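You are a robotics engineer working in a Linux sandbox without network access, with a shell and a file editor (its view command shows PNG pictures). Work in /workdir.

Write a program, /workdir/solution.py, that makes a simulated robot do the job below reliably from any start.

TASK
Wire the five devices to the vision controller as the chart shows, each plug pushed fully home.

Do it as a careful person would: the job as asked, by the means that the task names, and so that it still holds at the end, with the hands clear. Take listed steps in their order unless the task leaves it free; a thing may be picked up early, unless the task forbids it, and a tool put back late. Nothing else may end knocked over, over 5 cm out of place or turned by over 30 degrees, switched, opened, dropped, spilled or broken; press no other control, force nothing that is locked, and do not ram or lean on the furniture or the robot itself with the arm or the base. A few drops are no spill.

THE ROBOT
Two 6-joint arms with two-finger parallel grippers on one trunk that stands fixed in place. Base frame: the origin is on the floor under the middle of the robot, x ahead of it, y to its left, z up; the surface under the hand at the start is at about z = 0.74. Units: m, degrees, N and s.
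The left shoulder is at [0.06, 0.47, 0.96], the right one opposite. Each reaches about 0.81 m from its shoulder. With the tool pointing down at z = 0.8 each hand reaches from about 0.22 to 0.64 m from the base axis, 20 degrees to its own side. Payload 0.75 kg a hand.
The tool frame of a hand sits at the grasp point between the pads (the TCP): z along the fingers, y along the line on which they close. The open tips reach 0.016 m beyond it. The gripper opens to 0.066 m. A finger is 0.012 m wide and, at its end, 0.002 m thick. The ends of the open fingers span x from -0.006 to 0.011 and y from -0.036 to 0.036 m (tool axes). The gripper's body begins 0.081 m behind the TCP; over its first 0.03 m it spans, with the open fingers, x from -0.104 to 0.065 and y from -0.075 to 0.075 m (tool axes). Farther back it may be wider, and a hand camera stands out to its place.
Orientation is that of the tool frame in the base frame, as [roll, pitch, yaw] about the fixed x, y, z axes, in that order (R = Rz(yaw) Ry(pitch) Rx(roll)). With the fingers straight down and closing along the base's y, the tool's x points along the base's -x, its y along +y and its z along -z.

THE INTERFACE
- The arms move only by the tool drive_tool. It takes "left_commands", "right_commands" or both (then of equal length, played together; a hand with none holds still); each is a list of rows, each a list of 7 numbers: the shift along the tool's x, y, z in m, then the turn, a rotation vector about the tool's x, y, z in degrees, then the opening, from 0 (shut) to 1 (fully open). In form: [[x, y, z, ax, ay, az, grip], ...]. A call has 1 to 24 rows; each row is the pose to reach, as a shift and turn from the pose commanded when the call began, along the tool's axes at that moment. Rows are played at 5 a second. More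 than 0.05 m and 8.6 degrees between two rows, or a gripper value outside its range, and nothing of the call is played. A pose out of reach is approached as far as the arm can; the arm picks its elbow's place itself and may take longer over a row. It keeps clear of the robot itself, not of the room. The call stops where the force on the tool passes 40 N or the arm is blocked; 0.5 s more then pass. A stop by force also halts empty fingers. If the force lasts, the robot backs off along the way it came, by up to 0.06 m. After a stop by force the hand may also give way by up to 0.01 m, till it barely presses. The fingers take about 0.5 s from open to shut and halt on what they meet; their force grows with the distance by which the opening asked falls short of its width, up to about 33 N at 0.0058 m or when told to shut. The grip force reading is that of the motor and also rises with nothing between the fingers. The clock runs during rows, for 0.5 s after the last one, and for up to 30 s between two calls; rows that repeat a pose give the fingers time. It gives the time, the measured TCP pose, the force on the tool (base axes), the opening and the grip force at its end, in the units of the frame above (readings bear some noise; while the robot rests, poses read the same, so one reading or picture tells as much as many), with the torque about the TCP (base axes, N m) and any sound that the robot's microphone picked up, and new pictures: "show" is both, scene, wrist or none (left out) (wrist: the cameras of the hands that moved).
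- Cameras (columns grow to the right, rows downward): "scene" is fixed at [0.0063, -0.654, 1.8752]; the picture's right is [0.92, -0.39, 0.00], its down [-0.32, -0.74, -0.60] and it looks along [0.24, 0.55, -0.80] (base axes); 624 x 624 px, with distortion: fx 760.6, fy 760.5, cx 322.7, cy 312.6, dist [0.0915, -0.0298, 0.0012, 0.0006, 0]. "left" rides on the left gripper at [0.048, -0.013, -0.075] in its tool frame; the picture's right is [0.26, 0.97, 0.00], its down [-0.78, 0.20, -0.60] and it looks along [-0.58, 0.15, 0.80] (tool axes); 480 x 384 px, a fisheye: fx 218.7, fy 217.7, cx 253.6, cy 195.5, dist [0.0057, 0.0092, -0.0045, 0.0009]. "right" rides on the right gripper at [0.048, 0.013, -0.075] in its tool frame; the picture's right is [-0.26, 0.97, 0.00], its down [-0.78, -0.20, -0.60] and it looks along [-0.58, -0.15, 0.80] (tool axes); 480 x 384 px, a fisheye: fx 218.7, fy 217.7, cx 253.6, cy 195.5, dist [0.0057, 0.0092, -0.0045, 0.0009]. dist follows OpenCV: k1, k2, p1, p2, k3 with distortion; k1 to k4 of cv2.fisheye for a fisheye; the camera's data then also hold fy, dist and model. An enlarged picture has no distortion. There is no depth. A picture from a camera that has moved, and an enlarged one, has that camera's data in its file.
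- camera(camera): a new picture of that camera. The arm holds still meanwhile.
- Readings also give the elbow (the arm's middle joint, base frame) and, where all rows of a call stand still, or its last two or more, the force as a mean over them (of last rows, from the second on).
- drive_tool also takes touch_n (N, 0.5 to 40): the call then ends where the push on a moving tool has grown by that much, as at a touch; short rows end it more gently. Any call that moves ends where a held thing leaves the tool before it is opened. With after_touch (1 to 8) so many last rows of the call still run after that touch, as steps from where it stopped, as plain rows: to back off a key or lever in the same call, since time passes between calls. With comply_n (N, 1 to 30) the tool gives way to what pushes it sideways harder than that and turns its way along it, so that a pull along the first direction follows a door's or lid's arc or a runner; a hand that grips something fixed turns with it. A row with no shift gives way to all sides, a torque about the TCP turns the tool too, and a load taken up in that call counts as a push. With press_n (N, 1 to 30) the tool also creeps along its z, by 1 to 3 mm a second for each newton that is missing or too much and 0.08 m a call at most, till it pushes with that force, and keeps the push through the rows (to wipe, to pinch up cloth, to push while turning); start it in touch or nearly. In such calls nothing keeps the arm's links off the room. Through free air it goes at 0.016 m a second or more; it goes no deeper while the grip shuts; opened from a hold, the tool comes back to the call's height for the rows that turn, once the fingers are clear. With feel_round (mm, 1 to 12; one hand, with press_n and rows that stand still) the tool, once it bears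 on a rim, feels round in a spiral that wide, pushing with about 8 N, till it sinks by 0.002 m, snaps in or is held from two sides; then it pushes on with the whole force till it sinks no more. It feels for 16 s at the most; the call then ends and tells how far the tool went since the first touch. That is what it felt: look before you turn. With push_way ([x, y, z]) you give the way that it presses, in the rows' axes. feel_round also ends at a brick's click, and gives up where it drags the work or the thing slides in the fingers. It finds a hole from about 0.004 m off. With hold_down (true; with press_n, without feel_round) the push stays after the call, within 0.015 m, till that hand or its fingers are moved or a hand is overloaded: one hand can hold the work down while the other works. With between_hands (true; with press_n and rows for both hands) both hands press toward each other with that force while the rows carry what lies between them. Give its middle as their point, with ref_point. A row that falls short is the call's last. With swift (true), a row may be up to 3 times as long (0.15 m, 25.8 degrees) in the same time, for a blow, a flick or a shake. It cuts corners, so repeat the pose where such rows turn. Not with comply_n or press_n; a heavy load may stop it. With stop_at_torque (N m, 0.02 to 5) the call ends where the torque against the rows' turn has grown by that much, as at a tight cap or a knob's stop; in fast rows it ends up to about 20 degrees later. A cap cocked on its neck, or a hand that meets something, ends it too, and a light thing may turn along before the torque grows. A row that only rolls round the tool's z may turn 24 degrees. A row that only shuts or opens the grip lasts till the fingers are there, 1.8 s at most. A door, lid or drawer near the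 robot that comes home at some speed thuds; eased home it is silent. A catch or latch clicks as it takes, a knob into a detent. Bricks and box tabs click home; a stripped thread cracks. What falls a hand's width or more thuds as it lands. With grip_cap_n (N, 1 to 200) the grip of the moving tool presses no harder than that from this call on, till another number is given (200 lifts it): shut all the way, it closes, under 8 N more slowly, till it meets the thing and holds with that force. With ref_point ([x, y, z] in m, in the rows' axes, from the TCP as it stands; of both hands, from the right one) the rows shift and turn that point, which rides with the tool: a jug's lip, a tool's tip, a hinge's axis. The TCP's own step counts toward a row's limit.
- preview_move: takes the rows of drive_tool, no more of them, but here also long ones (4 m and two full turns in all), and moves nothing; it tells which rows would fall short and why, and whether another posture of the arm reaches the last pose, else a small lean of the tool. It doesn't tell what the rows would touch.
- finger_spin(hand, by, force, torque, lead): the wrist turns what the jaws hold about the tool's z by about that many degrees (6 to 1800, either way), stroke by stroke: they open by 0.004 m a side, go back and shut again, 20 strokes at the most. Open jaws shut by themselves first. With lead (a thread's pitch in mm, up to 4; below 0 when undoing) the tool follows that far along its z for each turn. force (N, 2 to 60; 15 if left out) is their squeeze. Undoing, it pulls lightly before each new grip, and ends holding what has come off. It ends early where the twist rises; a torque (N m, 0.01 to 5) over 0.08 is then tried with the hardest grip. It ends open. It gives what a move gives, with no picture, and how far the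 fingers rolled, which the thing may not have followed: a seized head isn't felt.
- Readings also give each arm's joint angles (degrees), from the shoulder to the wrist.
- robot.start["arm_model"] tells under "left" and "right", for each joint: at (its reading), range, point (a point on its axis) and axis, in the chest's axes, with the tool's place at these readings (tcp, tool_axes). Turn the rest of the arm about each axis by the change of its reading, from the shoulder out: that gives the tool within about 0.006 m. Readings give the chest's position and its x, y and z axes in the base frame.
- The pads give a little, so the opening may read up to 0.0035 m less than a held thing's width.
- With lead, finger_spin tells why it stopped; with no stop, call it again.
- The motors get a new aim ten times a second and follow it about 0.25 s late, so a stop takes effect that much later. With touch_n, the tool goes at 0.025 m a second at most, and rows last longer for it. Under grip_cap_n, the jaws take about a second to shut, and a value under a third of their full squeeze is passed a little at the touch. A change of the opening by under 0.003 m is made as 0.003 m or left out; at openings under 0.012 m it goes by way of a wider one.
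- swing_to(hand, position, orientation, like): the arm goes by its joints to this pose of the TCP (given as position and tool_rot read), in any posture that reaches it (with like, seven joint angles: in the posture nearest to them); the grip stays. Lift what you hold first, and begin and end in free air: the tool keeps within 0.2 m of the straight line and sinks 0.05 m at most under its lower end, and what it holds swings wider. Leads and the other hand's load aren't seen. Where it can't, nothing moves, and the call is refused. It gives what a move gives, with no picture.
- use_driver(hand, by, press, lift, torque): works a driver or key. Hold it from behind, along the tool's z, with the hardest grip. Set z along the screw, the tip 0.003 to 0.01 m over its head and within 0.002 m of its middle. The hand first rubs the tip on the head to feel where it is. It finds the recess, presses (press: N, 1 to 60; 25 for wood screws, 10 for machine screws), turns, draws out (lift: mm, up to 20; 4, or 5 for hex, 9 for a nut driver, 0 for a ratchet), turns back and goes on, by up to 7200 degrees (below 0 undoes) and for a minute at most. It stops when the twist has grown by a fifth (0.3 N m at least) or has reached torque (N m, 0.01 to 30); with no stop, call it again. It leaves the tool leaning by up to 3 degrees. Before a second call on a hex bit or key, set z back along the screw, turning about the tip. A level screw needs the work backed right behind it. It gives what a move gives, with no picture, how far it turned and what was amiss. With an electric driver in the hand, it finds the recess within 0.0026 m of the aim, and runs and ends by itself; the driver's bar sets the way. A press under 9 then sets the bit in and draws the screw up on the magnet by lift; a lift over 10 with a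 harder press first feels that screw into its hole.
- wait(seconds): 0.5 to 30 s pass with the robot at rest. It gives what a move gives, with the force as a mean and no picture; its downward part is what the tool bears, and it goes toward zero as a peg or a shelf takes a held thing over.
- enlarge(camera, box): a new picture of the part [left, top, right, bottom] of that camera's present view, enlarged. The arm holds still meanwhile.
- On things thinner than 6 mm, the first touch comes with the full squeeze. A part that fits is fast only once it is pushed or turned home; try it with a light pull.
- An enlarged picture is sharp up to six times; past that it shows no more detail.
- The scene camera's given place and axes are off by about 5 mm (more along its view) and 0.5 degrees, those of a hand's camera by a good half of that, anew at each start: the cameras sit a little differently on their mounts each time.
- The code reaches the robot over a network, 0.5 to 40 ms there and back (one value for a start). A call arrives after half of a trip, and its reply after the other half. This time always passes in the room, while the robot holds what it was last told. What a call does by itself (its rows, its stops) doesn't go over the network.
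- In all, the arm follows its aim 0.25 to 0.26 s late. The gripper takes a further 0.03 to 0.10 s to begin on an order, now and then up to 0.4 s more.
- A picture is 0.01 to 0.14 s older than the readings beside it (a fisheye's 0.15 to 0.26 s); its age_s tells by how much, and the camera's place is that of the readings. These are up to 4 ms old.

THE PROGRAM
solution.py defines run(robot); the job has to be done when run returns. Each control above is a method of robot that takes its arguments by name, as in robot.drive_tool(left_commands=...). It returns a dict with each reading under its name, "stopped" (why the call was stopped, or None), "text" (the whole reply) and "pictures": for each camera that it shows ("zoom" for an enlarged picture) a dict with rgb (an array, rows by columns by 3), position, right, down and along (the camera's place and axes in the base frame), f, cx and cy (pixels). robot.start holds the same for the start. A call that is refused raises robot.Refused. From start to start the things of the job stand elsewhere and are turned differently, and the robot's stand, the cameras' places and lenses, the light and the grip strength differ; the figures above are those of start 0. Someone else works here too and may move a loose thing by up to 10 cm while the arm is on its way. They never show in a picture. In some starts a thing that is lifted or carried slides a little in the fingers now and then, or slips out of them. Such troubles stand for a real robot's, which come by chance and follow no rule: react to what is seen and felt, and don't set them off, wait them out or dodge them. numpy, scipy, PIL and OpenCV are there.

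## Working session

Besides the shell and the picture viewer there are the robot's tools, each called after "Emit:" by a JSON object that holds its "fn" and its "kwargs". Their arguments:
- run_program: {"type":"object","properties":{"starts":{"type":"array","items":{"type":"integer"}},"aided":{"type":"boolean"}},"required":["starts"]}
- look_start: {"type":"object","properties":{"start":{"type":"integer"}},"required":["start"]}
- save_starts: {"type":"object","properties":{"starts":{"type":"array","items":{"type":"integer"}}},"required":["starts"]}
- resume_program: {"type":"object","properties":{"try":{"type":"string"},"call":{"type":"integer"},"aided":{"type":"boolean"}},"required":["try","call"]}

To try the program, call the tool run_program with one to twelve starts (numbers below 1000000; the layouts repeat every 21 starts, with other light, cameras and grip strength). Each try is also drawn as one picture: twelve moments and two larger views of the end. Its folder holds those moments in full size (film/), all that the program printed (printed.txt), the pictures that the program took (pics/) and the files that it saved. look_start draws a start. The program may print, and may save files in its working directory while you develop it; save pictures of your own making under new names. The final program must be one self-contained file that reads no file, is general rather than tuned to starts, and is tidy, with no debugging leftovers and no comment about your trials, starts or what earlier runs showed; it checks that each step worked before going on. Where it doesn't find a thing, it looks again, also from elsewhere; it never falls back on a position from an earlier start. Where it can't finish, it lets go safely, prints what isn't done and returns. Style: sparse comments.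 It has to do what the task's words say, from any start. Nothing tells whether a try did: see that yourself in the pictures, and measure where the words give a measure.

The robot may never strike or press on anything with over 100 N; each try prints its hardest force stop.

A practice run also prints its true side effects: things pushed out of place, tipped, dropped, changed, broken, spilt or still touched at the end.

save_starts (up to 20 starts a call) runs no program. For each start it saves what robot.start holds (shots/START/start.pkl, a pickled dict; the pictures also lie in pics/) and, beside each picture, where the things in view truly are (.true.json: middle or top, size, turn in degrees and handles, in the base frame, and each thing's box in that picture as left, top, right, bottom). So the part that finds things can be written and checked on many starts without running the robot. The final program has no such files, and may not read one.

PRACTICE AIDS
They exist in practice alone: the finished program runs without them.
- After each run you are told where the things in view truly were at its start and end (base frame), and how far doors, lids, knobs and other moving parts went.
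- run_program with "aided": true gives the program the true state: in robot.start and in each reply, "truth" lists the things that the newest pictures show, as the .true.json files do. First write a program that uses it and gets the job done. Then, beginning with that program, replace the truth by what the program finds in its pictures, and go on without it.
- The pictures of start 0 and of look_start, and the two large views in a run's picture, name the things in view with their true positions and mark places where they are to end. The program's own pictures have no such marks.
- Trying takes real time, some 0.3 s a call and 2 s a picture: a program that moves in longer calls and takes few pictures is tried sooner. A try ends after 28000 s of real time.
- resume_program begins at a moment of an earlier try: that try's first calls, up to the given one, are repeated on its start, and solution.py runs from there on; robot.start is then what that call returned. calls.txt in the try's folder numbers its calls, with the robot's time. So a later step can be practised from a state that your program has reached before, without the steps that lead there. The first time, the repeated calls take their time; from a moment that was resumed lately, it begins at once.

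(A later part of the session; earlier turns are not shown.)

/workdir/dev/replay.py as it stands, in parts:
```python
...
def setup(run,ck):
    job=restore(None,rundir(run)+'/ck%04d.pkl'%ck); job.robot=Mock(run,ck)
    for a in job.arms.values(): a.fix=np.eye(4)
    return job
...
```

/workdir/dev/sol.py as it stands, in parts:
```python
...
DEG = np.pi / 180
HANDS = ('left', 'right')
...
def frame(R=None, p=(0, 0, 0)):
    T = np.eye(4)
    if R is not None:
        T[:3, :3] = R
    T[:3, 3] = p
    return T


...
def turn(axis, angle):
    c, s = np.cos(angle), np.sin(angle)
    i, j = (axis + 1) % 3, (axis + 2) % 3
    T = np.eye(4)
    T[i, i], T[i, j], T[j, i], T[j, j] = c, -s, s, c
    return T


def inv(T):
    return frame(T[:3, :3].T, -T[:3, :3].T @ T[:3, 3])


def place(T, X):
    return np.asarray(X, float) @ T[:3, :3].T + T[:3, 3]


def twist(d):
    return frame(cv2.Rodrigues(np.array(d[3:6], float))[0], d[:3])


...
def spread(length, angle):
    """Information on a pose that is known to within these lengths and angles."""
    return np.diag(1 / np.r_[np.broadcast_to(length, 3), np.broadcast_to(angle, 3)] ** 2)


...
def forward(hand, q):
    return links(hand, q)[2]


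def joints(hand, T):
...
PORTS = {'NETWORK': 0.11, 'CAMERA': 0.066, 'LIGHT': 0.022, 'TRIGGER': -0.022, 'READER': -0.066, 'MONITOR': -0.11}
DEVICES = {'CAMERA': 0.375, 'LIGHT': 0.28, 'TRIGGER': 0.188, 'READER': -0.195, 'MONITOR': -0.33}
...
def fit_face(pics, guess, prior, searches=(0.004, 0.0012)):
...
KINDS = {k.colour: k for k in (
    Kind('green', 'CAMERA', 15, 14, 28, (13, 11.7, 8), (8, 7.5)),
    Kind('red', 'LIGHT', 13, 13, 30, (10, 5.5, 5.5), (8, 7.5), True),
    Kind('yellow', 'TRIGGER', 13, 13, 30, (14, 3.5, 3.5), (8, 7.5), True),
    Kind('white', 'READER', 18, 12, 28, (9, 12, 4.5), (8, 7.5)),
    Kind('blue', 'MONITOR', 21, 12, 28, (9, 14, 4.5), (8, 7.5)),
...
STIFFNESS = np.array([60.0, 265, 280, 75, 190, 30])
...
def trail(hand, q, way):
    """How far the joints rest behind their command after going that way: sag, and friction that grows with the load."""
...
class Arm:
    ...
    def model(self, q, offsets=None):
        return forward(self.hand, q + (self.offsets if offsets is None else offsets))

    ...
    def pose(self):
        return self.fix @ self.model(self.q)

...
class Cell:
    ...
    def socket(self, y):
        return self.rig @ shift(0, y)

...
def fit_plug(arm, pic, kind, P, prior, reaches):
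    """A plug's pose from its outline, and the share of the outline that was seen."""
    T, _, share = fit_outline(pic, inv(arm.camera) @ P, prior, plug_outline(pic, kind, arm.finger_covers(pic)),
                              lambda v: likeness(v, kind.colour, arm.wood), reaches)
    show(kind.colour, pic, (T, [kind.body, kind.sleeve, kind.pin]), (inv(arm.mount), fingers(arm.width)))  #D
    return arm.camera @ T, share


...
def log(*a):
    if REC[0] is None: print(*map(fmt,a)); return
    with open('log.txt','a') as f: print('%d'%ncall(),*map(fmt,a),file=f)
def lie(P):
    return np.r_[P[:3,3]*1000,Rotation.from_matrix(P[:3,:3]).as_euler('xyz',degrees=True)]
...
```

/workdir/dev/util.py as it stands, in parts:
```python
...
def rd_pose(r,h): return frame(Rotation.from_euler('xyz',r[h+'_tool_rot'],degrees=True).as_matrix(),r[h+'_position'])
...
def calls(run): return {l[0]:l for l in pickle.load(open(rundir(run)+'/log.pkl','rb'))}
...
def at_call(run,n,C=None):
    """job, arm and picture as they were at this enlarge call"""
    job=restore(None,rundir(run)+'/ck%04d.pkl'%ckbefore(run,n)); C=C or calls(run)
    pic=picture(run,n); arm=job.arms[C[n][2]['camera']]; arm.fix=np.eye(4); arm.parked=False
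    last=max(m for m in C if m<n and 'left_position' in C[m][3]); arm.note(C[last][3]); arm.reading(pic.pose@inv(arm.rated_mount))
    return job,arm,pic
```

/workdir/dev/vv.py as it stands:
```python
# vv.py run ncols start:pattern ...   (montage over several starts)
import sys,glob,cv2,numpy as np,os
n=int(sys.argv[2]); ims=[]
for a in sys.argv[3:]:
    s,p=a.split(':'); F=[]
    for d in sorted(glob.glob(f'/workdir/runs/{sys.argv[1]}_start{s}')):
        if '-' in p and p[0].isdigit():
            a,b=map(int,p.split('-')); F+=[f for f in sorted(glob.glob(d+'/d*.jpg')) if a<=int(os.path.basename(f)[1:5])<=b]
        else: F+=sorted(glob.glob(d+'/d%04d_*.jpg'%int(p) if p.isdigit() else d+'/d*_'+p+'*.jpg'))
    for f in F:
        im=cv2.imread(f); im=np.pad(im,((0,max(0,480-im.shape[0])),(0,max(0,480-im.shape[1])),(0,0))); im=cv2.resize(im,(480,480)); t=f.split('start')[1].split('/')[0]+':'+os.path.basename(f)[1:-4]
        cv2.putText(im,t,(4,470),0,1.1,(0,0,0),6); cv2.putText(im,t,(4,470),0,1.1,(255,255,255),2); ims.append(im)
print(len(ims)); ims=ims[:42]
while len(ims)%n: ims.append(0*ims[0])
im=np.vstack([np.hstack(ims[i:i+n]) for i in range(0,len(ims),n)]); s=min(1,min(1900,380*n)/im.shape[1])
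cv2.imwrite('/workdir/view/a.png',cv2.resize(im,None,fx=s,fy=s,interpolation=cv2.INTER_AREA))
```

View /workdir/view/a.png

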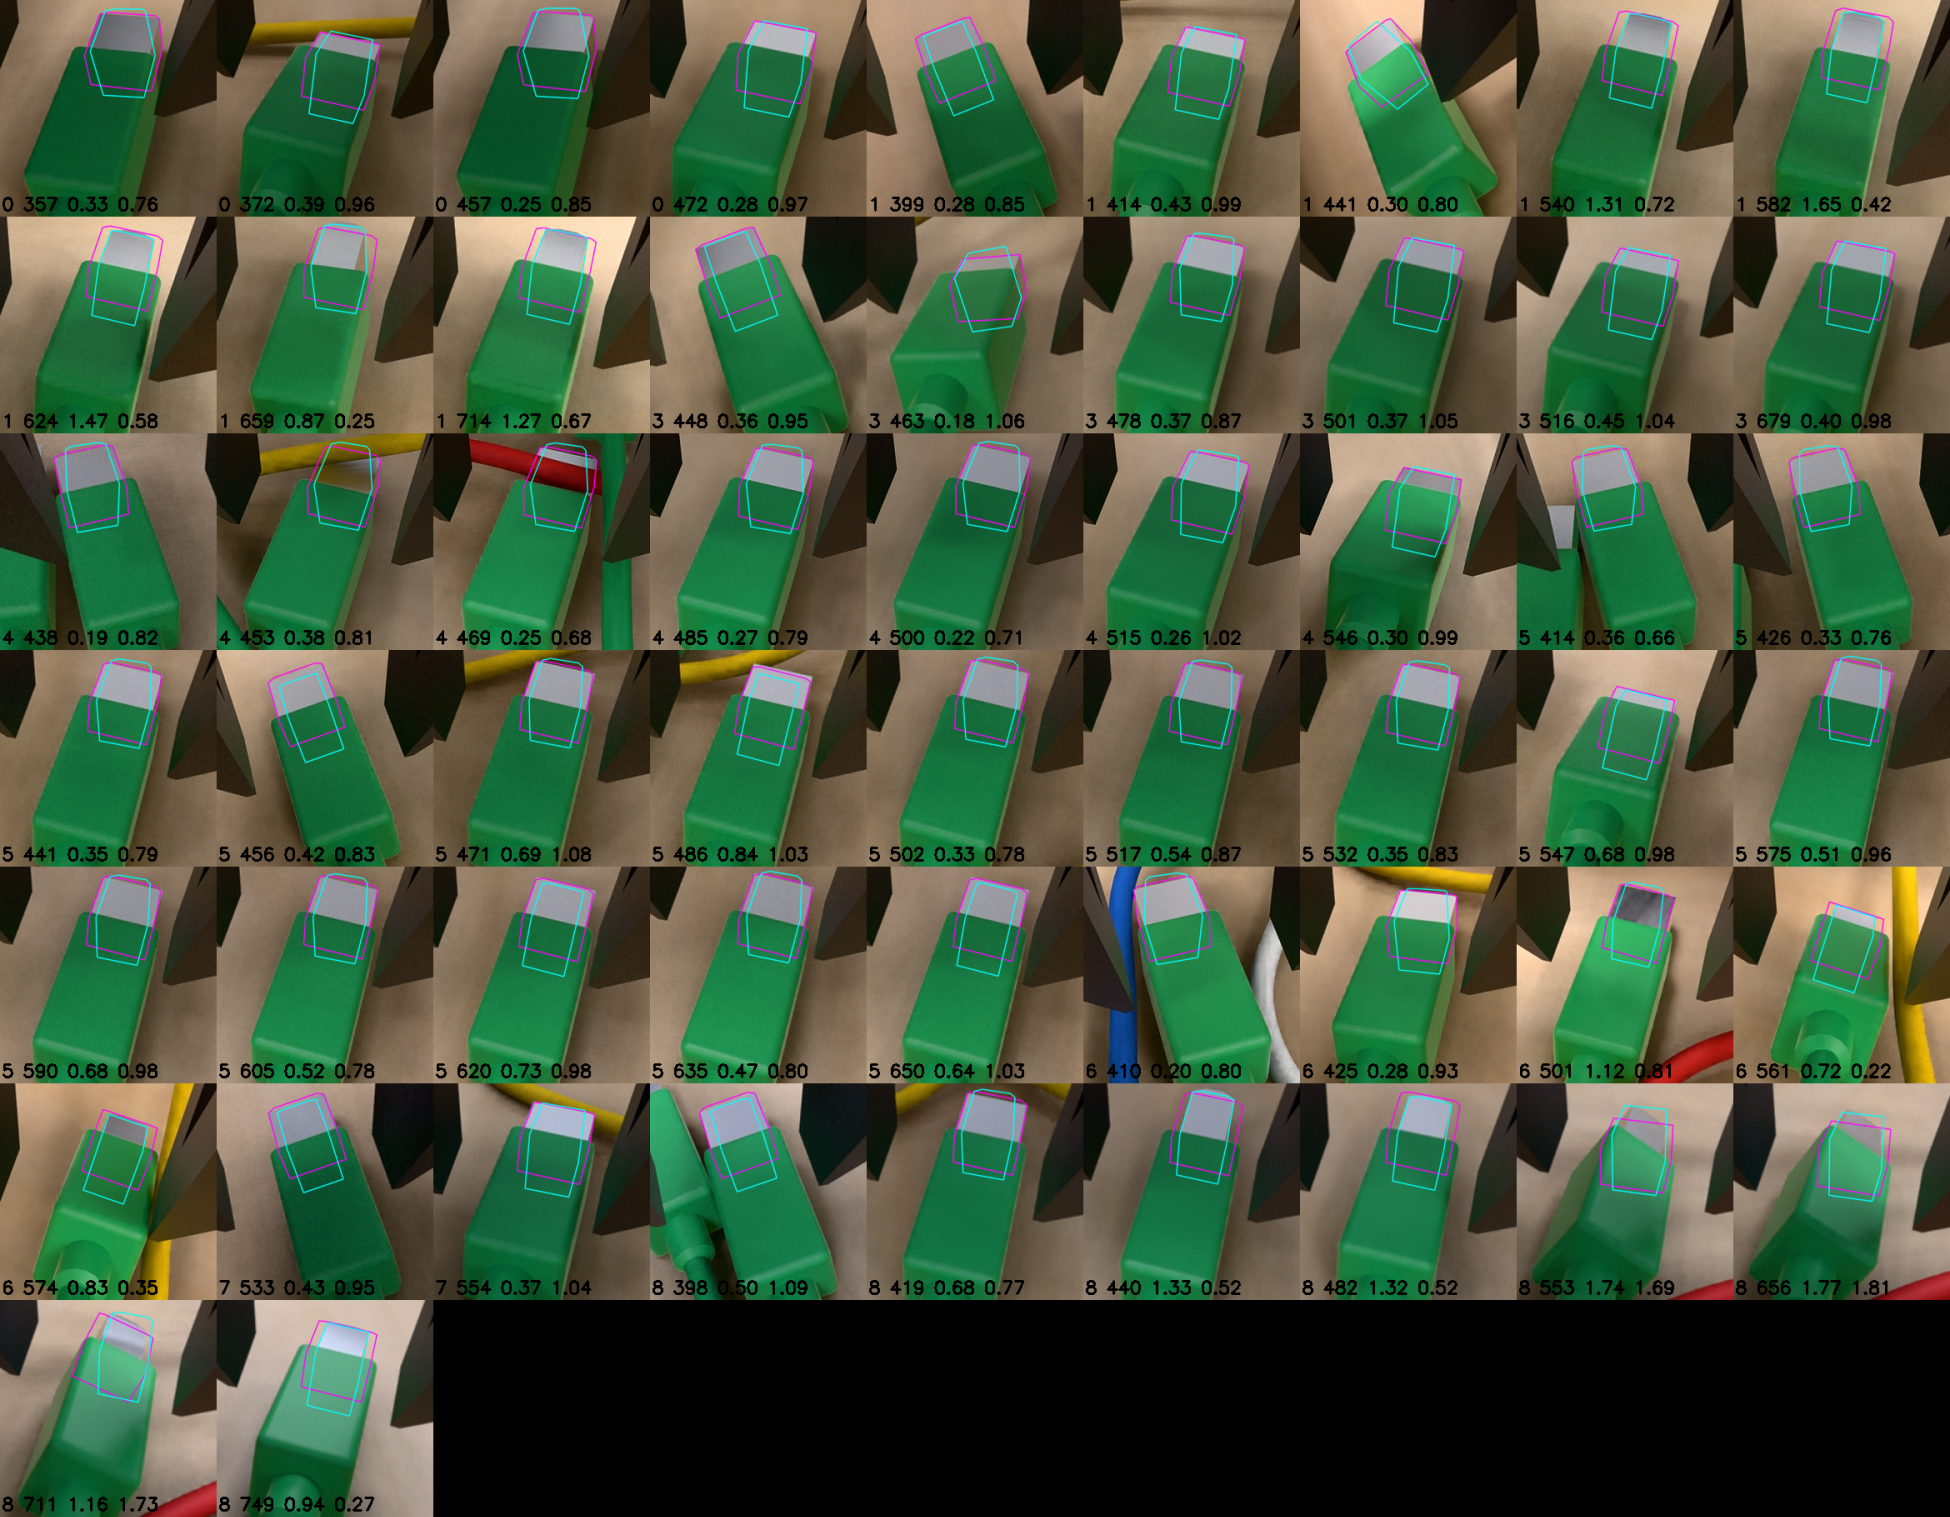

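```bash
cd /workdir; awk '$1>=214 && $1<=236' runs/017_start0/log.txt | cut -c1-160; sed -n 225,234p runs/017_start0/calls.txt | cut -c1-150; awk '$1>=228 && $1<=275' runs/017_start7/log.txt | cut -c1-140; python3 dev/vv.py 017 5 0:228-230 0:500-540 7:250-290
```

```text
214 face 7 [0.5 -0.1 -0.2]
214 held 1 [-0.1 -0.1 -0.2 -0.1 0.5 -0.2]
215 at [-5.3 -0.2 -0.4 -0.2 -0.3 -0.1] F [-5.5 -6.8 0.5] w 19.8
216 face 5 [-0.3 -0.1 -0.2]
216 held 1 [-0.2 0.1 0.2 -0.0 0.1 -0.0]
217 at [-3.0 -1.3 -0.8 0.1 0.3 -0.1] F [-5.6 -8.0 2.3] w 19.8
218 at [-3.4 1.6 0.3 -0.1 -0.1 0.0] F [-4.9 -7.1 0.5] w 19.8
219 at [-2.1 -0.5 -0.0 0.2 -0.2 0.0] F [-4.9 -7.7 0.6] w 19.8
220 at [-3.8 0.3 -1.2 -0.1 0.1 0.1] F [-5.0 -6.9 1.6] w 19.8
221 touch [-0.3 0.9 0.0 0.0 0.1 0.2] F [-5.9 -7.0 2.1] w 19.8
222 touch [0.0 1.3 0.1 -0.2 0.4 0.2] F [-9.6 -7.6 1.9] w 19.8
223 touch [0.0 1.2 0.2 -0.3 0.4 0.4] F [-11.9 -7.3 3.1] w 19.8
224 felt [2.5 -1.9 0.5 -0.6 1.6 3.1] F [-10.4 4.7 -4.9] w 19.8
225 HEARD snap
225 push 6 [9.0 -3.1 0.3 0.9 0.6 -0.5] [-23.6 -2.7 -0.2]
226 relax [9.0 -2.0 0.3] [-8.5 10.1 -0.7]
229 gap 6 0.958 [-0.3 -0.5 0.1 0.8 0.7 1.4]
229 CHECKPOINT blue
232 STOP right stopped in row 4 (right hand): the force on the tool passed its limit at 40 N (the readings are from after the stop); the commanded pose is now t
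225 366.4 s drive_tool
226 367.5 s drive_tool
227 368.6 s drive_tool
228 370.0 s drive_tool
229 370.0 s enlarge
230 371.1 s drive_tool
231 371.9 s swing_to
232 373.1 s drive_tool
233 374.3 s drive_tool
234 375.0 s swing_to
229 face 5 [-1.2 1.1 0.9]
229 held 0.963 [0.4 -0.4 -0.4 -5.4 -1.7 -0.6]
230 near [-13.5 0.1 -0.3 0.1 -0.1 -0.1] F [-5.5 -3.8 1.4] w 20.5
231 face 7 [0.3 -0.6 0.0]
231 held 0.949 [-0.2 -0.1 0.3 -1.1 -0.0 -0.3]
232 at [-5.5 0.1 -0.0 0.2 0.2 0.2] F [-5.8 -5.9 0.4] w 20.5
233 face 5 [-0.2 0.4 -0.3]
233 held 0.963 [-0.2 -0.0 0.1 -0.1 0.4 -0.1]
234 at [-3.4 0.6 -0.3 -0.1 -0.1 -0.3] F [-5.8 -4.9 1.4] w 20.5
235 at [-2.6 0.6 -0.5 -0.1 -0.1 0.0] F [-5.1 -3.8 1.6] w 20.2
236 at [-3.3 -0.6 1.0 0.2 0.3 0.3] F [-5.6 -5.8 1.0] w 20.2
237 at [-4.2 -0.3 0.8 0.1 -0.2 -0.1] F [-6.0 -4.7 1.7] w 20.2
238 touch [-0.8 1.6 -1.4 -0.0 0.1 0.0] F [-7.7 -5.4 2.9] w 20.2
239 touch [-0.6 2.3 -2.5 -0.4 0.3 0.5] F [-11.8 -7.3 2.3] w 20.2
240 touch [-0.4 2.4 -2.9 -0.7 0.5 0.5] F [-17.6 -7.5 4.4] w 20.2
241 face 5 [0.0 0.1 0.3]
241 held 0.85 [0.0 -0.0 0.2 0.5 -0.7 -0.2]
241 missed [0.0 3.0 -2.7 -0.6 0.5 0.5] F [-17.6 -7.5 4.4] w 20.2
243 near [-14.8 -0.1 -0.7 -0.1 0.1 -0.2] F [-5.2 -4.7 1.7] w 20.2
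244 face 7 [0.1 -0.1 -0.5]
244 held 0.948 [0.4 -0.1 0.0 0.8 -1.6 -0.2]
245 at [-2.5 0.8 0.2 -0.0 0.1 0.3] F [-6.5 -6.0 1.0] w 20.2
246 face 5 [0.1 0.1 0.1]
246 held 0.988 [-0.4 0.0 0.2 0.1 0.7 -0.1]
247 at [-3.7 -1.3 -0.1 0.0 -0.1 0.0] F [-5.6 -5.0 1.1] w 20.2
248 at [-2.6 1.1 -0.7 0.0 -0.0 -0.4] F [-6.4 -5.0 1.5] w 20.2
249 at [-4.5 0.2 1.2 -0.2 0.0 -0.0] F [-5.9 -5.5 1.7] w 20.2
250 at [-2.5 -1.1 -0.5 0.0 0.0 0.2] F [-5.5 -6.0 0.6] w 20.2
251 touch [0.1 0.6 -0.0 0.0 0.1 0.2] F [-8.0 -5.3 1.5] w 20.2
252 touch [0.2 0.5 -0.1 -0.0 0.3 0.4] F [-10.2 -7.5 3.0] w 20.2
253 touch [0.5 0.3 -1.2 -0.4 0.6 0.1] F [-18.4 -10.8 6.3] w 20.2
254 felt [2.4 -0.1 -2.5 -0.4 1.1 0.1] F [0.1 -0.3 3.6] w 20.2
255 push 6 [2.6 -0.4 -2.6 -0.4 1.1 0.1] [-19.0 -9.1 8.0]
256 push 10 [2.7 -0.5 -2.7 -0.3 1.2 0.1] [-22.8 -9.4 6.4]
257 push 13 [3.0 -0.7 -2.7 -0.4 1.1 -0.2] [-22.2 -3.5 7.4]
258 push 16 [3.0 -0.9 -2.6 -0.3 1.2 -0.1] [-24.5 -4.0 6.9]
259 push 19 [2.9 -1.0 -2.6 -0.4 1.3 -0.1] [-32.2 -8.4 4.8]
260 push 22 [3.1 -0.9 -2.6 -0.4 1.2 -0.2] [-29.2 -6.2 5.5]
261 push 22 [3.2 -0.6 -2.7 -0.4 1.2 0.6] [-28.0 -5.6 7.5]
262 push 22 [3.4 -1.2 -2.7 -0.3 1.0 -1.1] [-32.4 -7.0 2.9]
263 push 25 [3.6 -1.0 -2.6 -0.3 0.9 -0.8] [-29.8 -6.2 2.2]
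264 push 25 [5.5 -0.3 -3.1 -0.4 0.9 1.5] [-26.2 -4.3 5.4]
265 push 25 [6.0 -1.2 -3.0 -0.2 1.0 -1.2] [-34.3 -8.9 1.3]
266 push 28 [6.5 -0.9 -2.8 -0.5 0.9 -0.1] [-31.9 -10.5 1.4]
267 relax [6.2 -0.4 -2.6] [3.3 5.3 0.0]
268 face 5 [0.1 0.1 0.3]
268 held 0.907 [-1.4 -0.1 1.9 1.6 -6.1 -0.4]
268 missed [6.6 0.2 -2.3 -0.5 0.6 0.3] F [3.3 5.3 0.0] w 20.2
269 STOP right stopped in row 6 (right hand): the force on the tool passed its limit at 40 N (the readings are from after the stop); the com
271 near [-13.1 2.1 1.2 -0.0 -0.3 0.3] F [6.8 6.5 -3.8] w 20.2
272 face 7 [1.6 -1.3 0.7]
272 held 0.959 [-0.1 0.5 -2.7 0.4 7.3 1.7]
273 at [-5.4 -0.3 -0.1 0.0 0.1 0.0] F [-5.5 -4.4 0.7] w 20.2
274 face 5 [-1.0 0.8 -1.3]
274 held 0.986 [0.1 0.2 -0.0 0.5 -0.1 0.4]
275 at [-3.5 -1.1 -0.1 0.2 -0.0 -0.2] F [-5.7 -5.2 1.7] w 20.2
15
```

View /workdir/view/a.png

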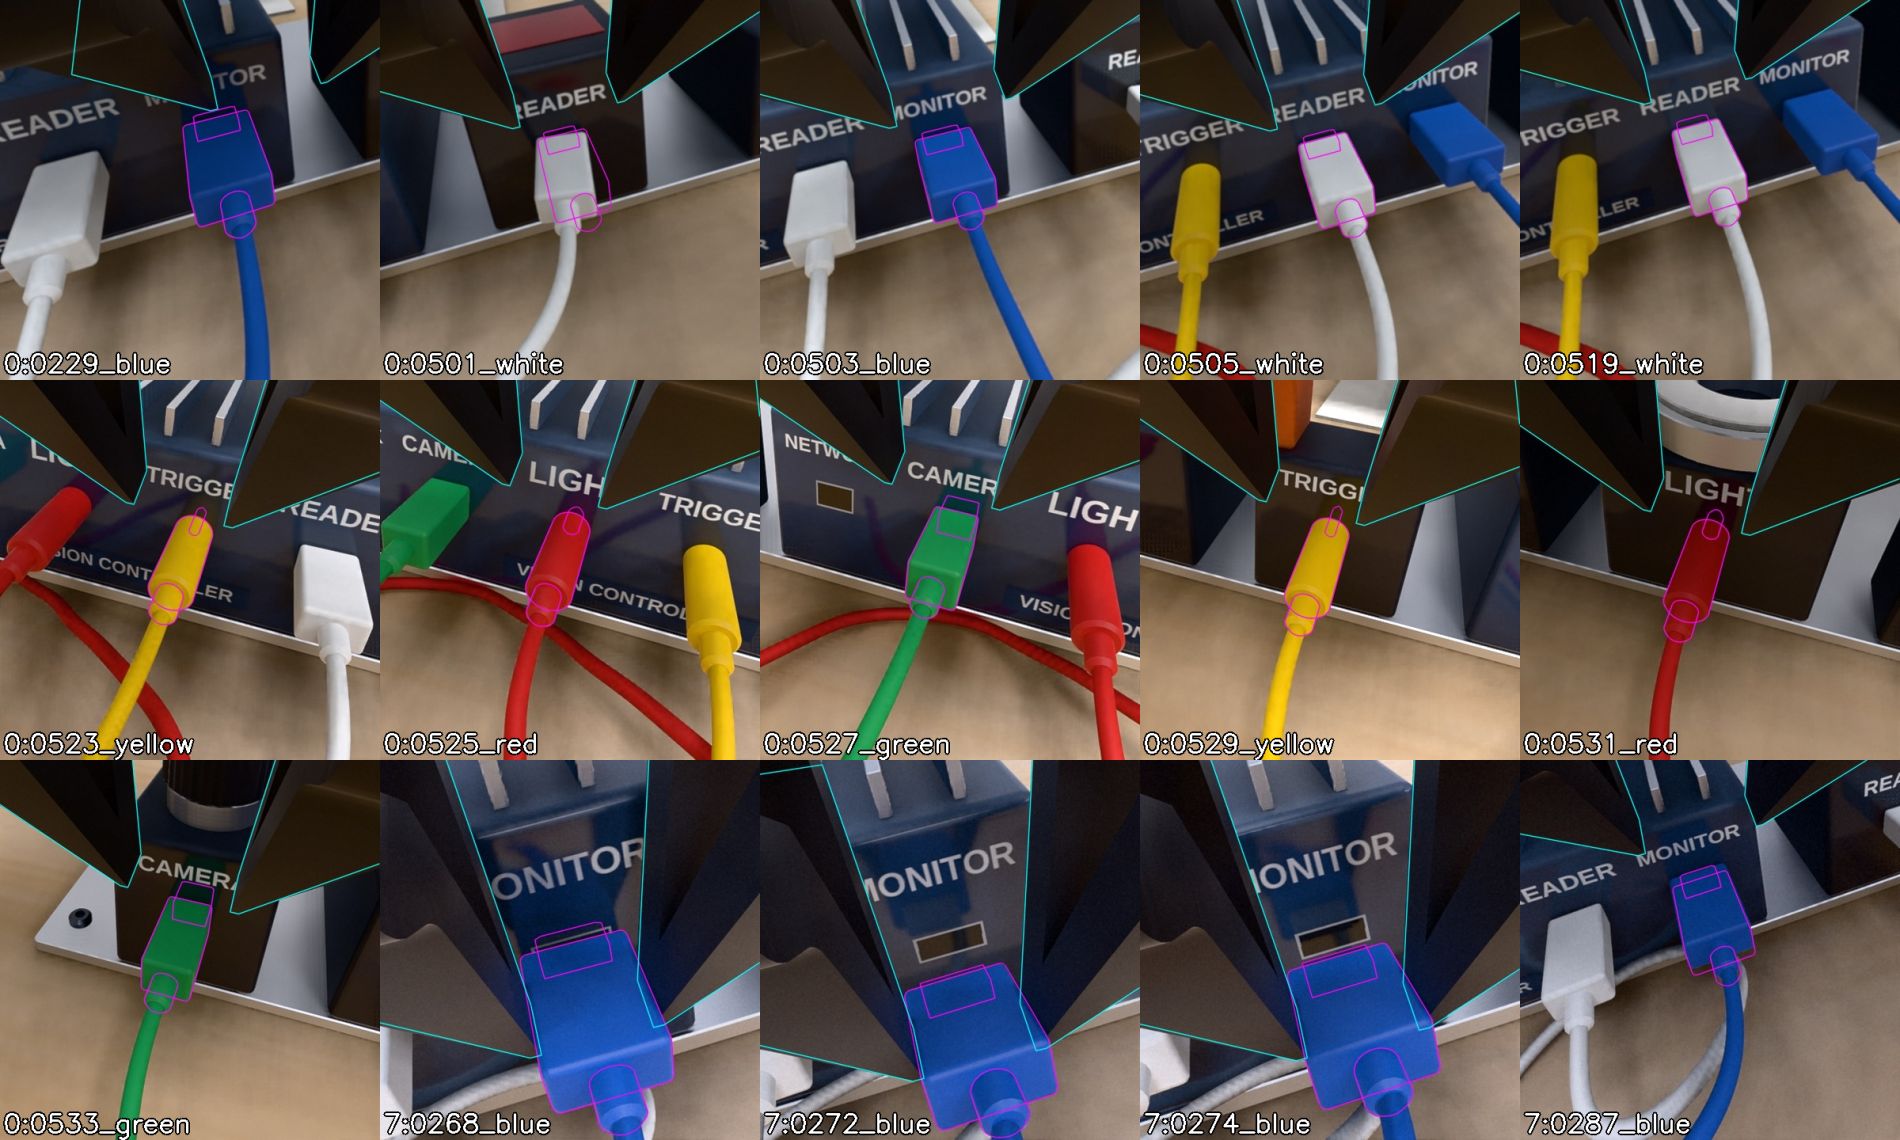

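```bash
cd /workdir/dev; cat > t19.py <<'E'
from replay import *
C=calls('017_start0')
print(C[224][3]['text'][:900])
for n in range(223,234):
    l=C[n]; r=l[3]
    if 'right_position' in r:
        rows=l[2].get('right_commands')
        print(n,l[1],np.array(r['right_position'])*1000,r['right_tool_rot'],r['right_contact_force'],len(rows) if rows else l[2].get('position'),np.array(rows[-1][:6])*[1000,1000,1000,1,1,1] if rows else '')
print(lie(setup('017_start0',229).rig))
E
python3 t19.py
```

```text
time: 365.1
left_position: [0.3301, 0.2247, 1.1751]
left_tool_rot: [-178.8, -1.8, 164.9]
left_contact_force: [1.1, -1.3, 0.7]
left_mean force: [1.53, -1.48, 1.34]
left_wrist_torque: [-0.01, 0.01, 0.03]
left_width: 0.0
left_gripper_force: 25.7
left_joint angles: [41.2, 7.0, 0.0, 58.6, 2.1, 115.6, 26.9]
left_elbow: [0.1318, 0.4071, 1.2513]
right_position: [0.4859, -0.0467, 0.7992]
right_tool_rot: [-178.6, 30.2, -172.1]
right_contact_force: [-10.4, 4.7, -4.9]
right_mean force: [-14.03, 0.22, 0.35]
right_wrist_torque: [-0.04, 0.38, 0.03]
right_width: 0.0198
right_gripper_force: 32.9
right_joint angles: [51.8, 48.3, 0.0, 70.3, -31.6, 44.2, 63.8]
right_elbow: [0.223, -0.2631, 1.1151]
right joints allow a turn about the tool's z of: [110.0, -240.0]
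the right tool went since the first touch: [0.0028, -0.0036, 0.0004]
chest position: [-0.0, 0.0002, 0.9599]
chest axes: [[1.0, 0.0, 0.0001], [0.0, 1
223 drive_tool [482.9 -41.9 798.4] [-179.1, 31.4, -175.0] [-11.9, -7.3, 3.1] 2 [-7.88 -6.73  3.54  0.42 -0.24  0.63]
224 drive_tool [485.9 -46.7 799.2] [-178.6, 30.2, -172.1] [-10.4, 4.7, -4.9] 2 [0 0 0 0 0 0]
225 drive_tool [492.1 -46.3 798.6] [179.5, 31.2, -176.6] [-23.6, -2.7, -0.2] 4 [-17.61 -19.55  14.7    2.65  -1.63   4.69]
226 drive_tool [492.1 -45.2 798.6] [179.3, 31.2, -176.9] [-8.5, 10.1, -0.7] 3 [ 11.83  17.25 -13.58  -2.22   0.77  -0.73]
227 drive_tool [497.9 -49.9 799.3] [179.3, 31.5, -176.9] [-3.5, 10.8, -2.5] 2 [0. 0. 0. 0. 0. 0.]
228 drive_tool [499.1 -63.6 821. ] [-178.9, 30.3, -176.7] [6.4, 19.9, -12.9] 4 [-25.29  -3.22 -44.71  -0.13  -0.79   0.45]
230 drive_tool [499.3 -64.3 821.3] [-178.7, 30.2, -176.1] [8.2, 26.2, -17.7] 1 [-25.21  -6.51 -11.62  -1.31  -1.79   1.49]
231 swing_to [499.5 -63.1 820.9] [-178.9, 30.1, -176.4] [17.1, 22.0, -17.0] [0.5098143278839112, -0.05323196114570655, 0.8918807082535155] 
232 drive_tool [489.8 -77.9 817. ] [-174.6, 26.3, -175.4] [3.0, 1.9, 0.1] 11 [ -25.7  -132.35 -347.75    0.1    29.42  -13.37]
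233 drive_tool [499.3 -65.7 903.7] [178.4, 32.3, -178.7] [5.8, 7.8, -1.6] 3 [-53.39   3.64 -82.49  -6.04  -6.39   3.6 ]
[516.57  45.62 782.     0.     0.    -1.17]
```

```bash
cd /workdir/dev; cat > t20.py <<'E'
from replay import *
rows=[]
def full(hand,q):
    T=forward(hand,q); J=[]
    for k in np.eye(6):
        B=forward(hand,q+k*1e-6); J.append(np.r_[(B-T)[:3,3],Rotation.from_matrix(B[:3,:3]@T[:3,:3].T).as_rotvec()]/1e-6)
    return np.array(J)
for d in sorted(glob.glob('/workdir/runs/017*')):
    C=calls(d.split('/')[-1]); cmd={'left':None,'right':None}
    for n,l in C.items():
        r=l[3]
        for h in HANDS:
            if l[1]=='swing_to' and l[2]['hand']==h: cmd[h]=frame(Rotation.from_euler('xyz',l[2]['orientation'],degrees=True).as_matrix(),l[2]['position'])
            elif l[1]=='drive_tool' and h+'_commands' in l[2]:
                if r['stopped'] or 'press_n' in l[2] or any('out of reach' in k for k in r): cmd[h]=None
                if cmd[h] is not None:
                    s=np.array(l[2][h+'_commands'][-1][:6])*[1,1,1,DEG,DEG,DEG]; cmd[h]=cmd[h]@twist(s)
                    q=joints(h,rd_pose(r,h)); qc=joints(h,cmd[h])
                    if q is not None and qc is not None and r[h+'_position'][2]<0.9 and np.abs(q-qc).max()<0.2:
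                        w=np.r_[r[h+'_contact_force'],r[h+'_wrist_torque']]
                        rows.append((h,q,qc-q,-full(h,q)@w,trail(h,q,0)))
D=np.array([r[2] for r in rows]); Tq=np.array([r[3] for r in rows]); S=np.array([r[4] for r in rows]); print(len(D))
for j in range(6):
    A=np.c_[Tq[:,j],S[:,j],np.ones(len(D))]; c=np.linalg.lstsq(A,D[:,j],rcond=None)[0]
    print(j,'K',1/c[0],c[1],c[2]/DEG,'res',np.std(A@c-D[:,j])/DEG,'plain',np.std(D[:,j]-S[:,j])/DEG,'model',np.sqrt(np.mean((D[:,j]-S[:,j]-Tq[:,j]/STIFFNESS[j])**2))/DEG)
for name,E in (('plain',S),('force',S+Tq/STIFFNESS)):
    e=np.array([np.linalg.norm((forward(r[0],r[1]+x)-forward(r[0],r[1]+r[2]))[:3,3]) for r,x in zip(rows,E)])*1000
    print(name,np.percentile(e,[50,90,99]))
E
python3 t20.py
```

```text
3010
0 K 72.20978945431857 0.0 -0.021171570655741153 res 0.42064523785168717 plain 1.1026525202644957 model 0.4698606517030149
1 K 208.30028245179912 -0.30936715447887697 -1.0727148998658504 res 0.669513346215673 plain 0.784444853280539 model 0.8123776354296033
2 K 286.35243563654234 0.16887618568326201 -0.42962224429023904 res 0.4873095647355925 plain 0.6431498597068082 model 0.5017247850612248
3 K 90.43261613833643 0.632993710819997 -0.019928953903070642 res 0.3692461611156577 plain 0.4568035362842351 model 0.3781545278211665
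4 K 528.1177087415712 0.5177143029250386 0.02556340356438446 res 0.3802404636870547 plain 0.4013501766931281 model 0.4743255195598982
5 K 91.13424925418147 0.0 0.006610304130639197 res 0.3954571170831327 plain 0.39632939453652094 model 0.39913299347747655
plain [ 7.15 14.75 64.98]
force [ 7.52 14.8  19.94]
```

```bash
cd /workdir/dev; cat >> t20.py <<'E'
for r in rows[100:130]: print(r[0][0],(r[2]-r[4])/DEG,r[3]/STIFFNESS/DEG)
E
python3 t20.py | tail -30
```

```text
l [-0.07 -0.4   0.54  0.71 -0.4  -0.91] [ 0.19  0.11  0.2  -0.04  0.16  0.1 ]
l [-0.18 -1.67  1.3   0.04 -0.26 -0.4 ] [ 0.68 -0.23  0.32 -0.05  0.51 -0.02]
l [-0.15  0.25  0.5   0.03 -0.38 -0.18] [ 0.1   0.25  0.22  0.19 -0.02 -0.11]
l [ 0.22  0.45  0.51 -1.32 -0.37  1.44] [ 0.65  0.12 -0.09 -0.05 -0.21 -0.11]
l [-0.09  0.65 -0.05 -1.21 -0.63  1.39] [ 0.09  0.41 -0.46 -0.36 -0.43  0.  ]
l [-0.12  0.54  0.08 -0.66 -0.47  0.83] [-0.07  0.35 -0.09 -0.09 -0.23 -0.07]
l [ 0.17 -1.08  0.78 -0.71 -0.23  0.69] [-0.2  -0.26  0.18  0.13  0.3   0.05]
l [-0.04  0.34  0.6   0.08 -0.57 -0.16] [-0.13  0.06 -0.28 -0.13 -0.24 -0.12]
l [-0.16  0.5   0.94  0.23 -0.89 -0.21] [-0.2   0.3   0.19 -0.04  0.06 -0.12]
l [-0.17  0.35  0.97  0.2  -0.87 -0.21] [-0.37  0.02 -0.15 -0.1  -0.12 -0.05]
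l [ 0.16 -1.4   0.99 -0.07 -0.39  0.27] [-0.21 -0.25  0.3   0.06  0.38  0.05]
r [ 0.03  0.88 -0.09  0.1  -0.04 -0.  ] [ 0.38 -0.1  -0.38  0.   -0.45 -0.07]
r [-0.11  0.78  0.75 -0.1  -0.63  0.16] [-0.43  0.2   0.17  0.02  0.06  0.06]
r [-0.14  1.05  0.41 -0.   -0.55 -0.22] [ 0.08  0.6   0.17  0.16 -0.25 -0.06]
r [-0.02  0.96  0.58  0.16 -0.59 -0.28] [ 0.29  0.69  0.26  0.29 -0.17 -0.04]
r [-0.06 -0.93  0.35 -0.07  0.04 -0.28] [-0.68  0.06  0.51 -0.1   0.66  0.05]
r [-0.11  1.08 -0.12 -0.03  0.3  -0.03] [ 0.04  0.24  0.12  0.08 -0.01 -0.05]
r [-0.08  0.81 -0.24 -0.2   0.01  0.02] [ 0.68 -0.07 -0.41 -0.19 -0.39 -0.08]
r [-0.26  0.87 -0.5   0.54  0.18 -0.68] [ 0.38 -0.21 -0.5  -0.28 -0.4  -0.04]
r [-0.06  0.95 -0.66  0.07  0.27 -0.29] [ 0.9  -0.04 -0.47 -0.1  -0.5   0.04]
r [-0.26  0.76 -0.24  0.2  -0.05 -0.37] [ 0.75 -0.2  -0.49 -0.18 -0.41  0.01]
r [-0.15  0.91 -0.64  0.46  0.49 -0.65] [ 1.04 -0.22 -0.53 -0.16 -0.47  0.01]
r [-0.23  0.78 -0.61  0.39  0.43 -0.52] [ 0.66 -0.08 -0.43 -0.13 -0.42  0.05]
r [-0.31  0.87 -0.67  0.18  0.45 -0.27] [ 0.35 -0.02 -0.42 -0.21 -0.41 -0.03]
r [-1.31  0.83 -0.63 -0.24 -0.   -0.18] [-0.92 -0.15 -0.61 -0.51 -0.51  0.02]
r [-2.31  1.04 -1.21 -0.25  0.06 -0.27] [-1.95 -0.07 -0.64 -0.66 -0.57  0.12]
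l [ 0.03  0.06  0.51 -0.12 -0.21  0.17] [-0.    0.17  0.12  0.09 -0.03 -0.  ]
l [-0.05  0.05  0.1   0.05  0.01 -0.34] [ 0.32  0.06 -0.23 -0.07 -0.25 -0.04]
l [ 0.17 -0.02  0.51 -0.13 -0.09  0.05] [ 0.05  0.16  0.02 -0.   -0.07  0.02]
l [-0.2   0.24  0.64  0.02 -0.47  0.09] [-0.3   0.39  0.12  0.02 -0.1  -0.05]
```

```bash
cd /workdir/dev; cat > t21.py <<'E'
from replay import *
import re,collections
R=collections.defaultdict(list)
for d in sorted(glob.glob('/workdir/runs/017*')):
    run=d.split('/')[-1]; C=calls(run)
    for l in open(d+'/log.txt'):
        p=l.replace('[',' ').replace(']',' ').split()
        if p[1]=='gap':
            n=int(p[0]); col=glob.glob(d+'/d%04d_*.jpg'%n)[0].split('_')[-1][:-4]; kind=KINDS[col]
            job,arm,pic=at_call(run,n,C); y=min((PORTS[kind.device],DEVICES[kind.device]),key=lambda y:abs(job.socket(y)[1,3]-arm.pose[1,3]))
            guess=inv(job.rig)@arm.camera
            camera,_,good=fit_face([pic],guess,spread(0.004,0.7*DEG),(0.009,0.003,0.0012))
            err=np.linalg.norm((place(camera@inv(guess),[0,y,0])-[0,y,0]))*1000
            arm.fix=job.rig@camera@inv(arm.mount)@inv(arm.model(arm.q))
            fits=[fit_plug(arm,pic,kind,job.socket(y)@turn(2,a*DEG),spread((0.004,0.0007,0.0007),np.array([3,4,5])*DEG),(16,8,5,3,3)) for a in (0,-8,8)]
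            P,share=max(fits,key=lambda f:f[1]); L=lie(inv(job.socket(y))@P)
            R[col,y].append('%s:%d %.1f>%.1f%s%s%s'%(run[-1],n,float(p[4]),L[0],'' if share>0.75 else '(s%.2f)'%share,'' if len(good)>4 else '(g%d)'%len(good),'' if err<5 else '(e%.0f)'%err)+('' if abs(L[3:]).max()<4 else str(L[3:].round())))
for k in sorted(R): print(k,' | '.join(R[k]))
E
python3 t21.py
```

```text
('blue', -0.33) 0:281 0.4>0.2(e7) | 0:499 0.1>-0.1 | 0:576 0.0>-0.2 | 0:685 -0.1>-0.3 | 0:735 -0.0>-0.2 | 1:298 -0.9>-1.1 | 1:508 -0.9>-1.2 | 1:723 -0.9>-1.2[-0.  1. -5.] | 4:262 -0.6>-0.7 | 4:572 -0.8>-1.0[-1.  1. -5.] | 5:283 4.8>-0.1(e6) | 5:661 -0.5>-0.6 | 6:309 0.2>0.0 | 6:599 -0.1>-0.0 | 7:322 0.2>-0.1(e5) | 7:375 -0.1>-0.2 | 7:927 -0.2>-0.3 | 8:254 0.3>-0.1(e6) | 8:797 -0.7>-0.6
('blue', -0.11) 0:229 -0.3>-0.7 | 0:503 -0.6>-0.6 | 0:578 0.4>-0.2 | 0:687 0.4>-0.4 | 0:739 0.5>0.0 | 1:236 0.4>0.1 | 1:512 0.0>0.0 | 1:727 -0.0>-0.0 | 3:288 0.4>0.2 | 3:725 -0.5>-0.3 | 4:288 -0.5>-0.5 | 4:576 -0.6>-0.2 | 5:346 -0.6>-0.9 | 5:665 -0.8>-0.9 | 6:252 0.2>0.2 | 6:603 -0.2>-0.0 | 7:287 3.9>-0.1 | 7:736 -0.5>-0.5 | 7:931 -0.5>-0.3
('green', 0.066) 0:395 0.4>0.4 | 0:527 0.1>0.2 | 0:588 0.2>0.2 | 0:697 0.1>0.2 | 0:749 0.2>0.3 | 1:433 0.3>0.3 | 1:522 -0.0>-0.0(s0.00) | 3:536 0.3>0.3 | 3:735 0.0>0.0 | 4:568 0.4>0.4 | 4:586 0.3>0.2 | 5:567 4.0>-0.0(e5) | 5:675 -0.1>-0.1 | 6:449 0.4>0.3(e6) | 6:613 -0.0>0.0
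('green', 0.375) 0:495 0.5>0.5 | 0:533 0.5>0.5 | 0:594 0.5>0.5 | 0:703 0.6>0.6 | 0:755 0.5>0.5 | 3:701 0.2>0.1(g4) | 3:741 0.3>0.3 | 4:538 0.5>0.4 | 4:592 0.3>0.3 | 7:584 0.4>0.3 | 7:945 -0.1>-0.2
('red', 0.022) 0:184 0.2>-0.2(s0.75) | 0:525 -0.0>-0.1 | 0:586 -0.2>-0.0 | 0:695 -0.2>-0.1 | 0:747 -0.3>-0.3 | 1:194 -0.8>-0.5 | 1:520 -0.6>-0.6 | 1:735 -0.5>-0.4 | 3:236 -0.5>-0.5 | 3:733 -0.3>-0.2 | 4:193 0.4>0.4 | 4:584 0.0>0.0 | 5:240 0.2>0.3 | 5:673 -0.3>-0.0(s0.74) | 6:189 -0.3>-0.5 | 6:611 -0.9>-0.9 | 7:157 -0.2>-0.1 | 7:383 -0.1>-0.1 | 7:939 -0.4>-0.3 | 8:154 0.5>0.4 | 8:807 0.1>0.0
('red', 0.28) 0:138 -0.2>-0.1(g4) | 0:531 -0.0>0.2(g4) | 0:592 0.0>0.1(g4) | 0:701 -0.0>0.0(g4) | 0:753 0.0>0.1(g4) | 1:164 0.6>0.4(g4) | 1:526 -1.3>-1.2(g4) | 1:739 -1.3>-1.2(g4) | 1:757 0.2>0.2(g4) | 3:206 0.2>0.0 | 3:739 -0.5>-0.5(g4) | 4:220 -0.1>0.1(g4) | 4:590 -0.1>0.1(g4) | 5:178 3.0>0.0(g4)(e5) | 5:679 0.3>0.3(g4) | 6:221 0.6>0.5(g4) | 6:617 -0.4>-0.6 | 7:216 -0.2>-0.4 | 7:385 -0.4>-0.4(g4) | 7:943 -0.4>-0.5(g4) | 8:210 0.6>0.4(g4)(e6) | 8:811 -1.1>-1.0
('white', -0.195) 0:92 0.4>0.0 | 0:501 -0.6>-1.8[  0.  -0. -11.] | 0:632 5.2>-0.1(e8) | 0:731 5.6>0.0(g4)(e8) | 0:737 0.1>-0.1 | 1:85 0.3>0.0 | 1:510 -0.4>-0.5 | 1:725 -0.4>-0.4 | 3:84 -0.7>-1.1 | 3:705 -1.4>-1.4[-0. -1. -5.] | 3:723 -0.0>-0.0 | 4:81 -0.8>-0.7 | 4:574 -0.9>-0.7 | 5:121 -1.2>-1.2 | 5:663 -1.2>-1.1 | 6:158 0.1>-0.0 | 6:601 -0.1>-0.1 | 7:124 0.1>-0.0 | 7:377 -0.2>-0.2 | 7:929 -0.1>-0.2 | 8:77 -0.0>-0.2(e5) | 8:799 -1.3>-1.1
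('white', -0.066) 0:68 -0.1>-0.0 | 0:505 -1.9>-1.7 | 0:519 -0.2>-0.3 | 0:580 -0.2>-0.2 | 0:689 -0.2>-0.2 | 0:741 -0.2>-0.2 | 1:130 0.1>-0.0 | 1:514 -0.3>-0.2 | 1:729 -0.3>-0.2 | 3:129 0.1>0.1 | 3:727 -0.3>-0.2 | 4:165 0.1>0.1 | 4:578 -0.1>-0.1 | 5:92 3.5>0.0(e5) | 5:667 -0.1>-0.1 | 6:125 -0.3>-0.4 | 6:605 -0.9>-0.7 | 7:78 -0.0>-0.5 | 7:379 -0.5>-0.5 | 7:933 -0.5>-0.5 | 8:107 0.2>0.1 | 8:801 -0.2>-0.1
('yellow', -0.022) 0:347 0.2>0.1 | 0:523 -0.0>-0.3 | 0:584 0.0>-0.1 | 0:693 -0.1>-0.2 | 0:745 -0.1>-0.1 | 1:389 0.2>0.2 | 1:516 0.1>0.0 | 1:731 0.1>0.0 | 3:440 -0.3>-0.5 | 3:729 -0.6>-0.6 | 4:430 0.2>0.1 | 4:580 0.1>0.0 | 5:406 0.2>0.1(e6) | 5:669 0.2>0.2 | 6:402 0.3>0.1 | 6:607 -0.0>-0.1 | 7:523 0.0>0.0 | 7:935 0.0>-0.1 | 8:390 0.2>0.0 | 8:803 0.2>0.1
('yellow', 0.188) 0:311 0.3>0.1 | 0:529 -0.0>-0.1(g4) | 0:590 -0.1>-0.2 | 0:699 -0.2>-0.2(g4) | 0:751 -0.1>-0.1(g4) | 1:330 0.2>-0.0 | 1:524 -0.0>-0.1(g4) | 1:737 0.0>0.0(g4) | 3:392 -0.3>-0.3 | 3:737 -0.1>-0.1 | 4:318 0.1>0.1(g4) | 4:588 0.1>0.1(g4) | 5:376 0.1>-0.0(g4) | 5:677 -0.0>-0.0 | 6:356 0.2>0.1(g4) | 6:615 -0.5>-0.4 | 7:439 0.3>0.1 | 7:941 -0.1>-0.2 | 8:359 0.2>-0.1(g4) | 8:809 0.0>-0.0
```

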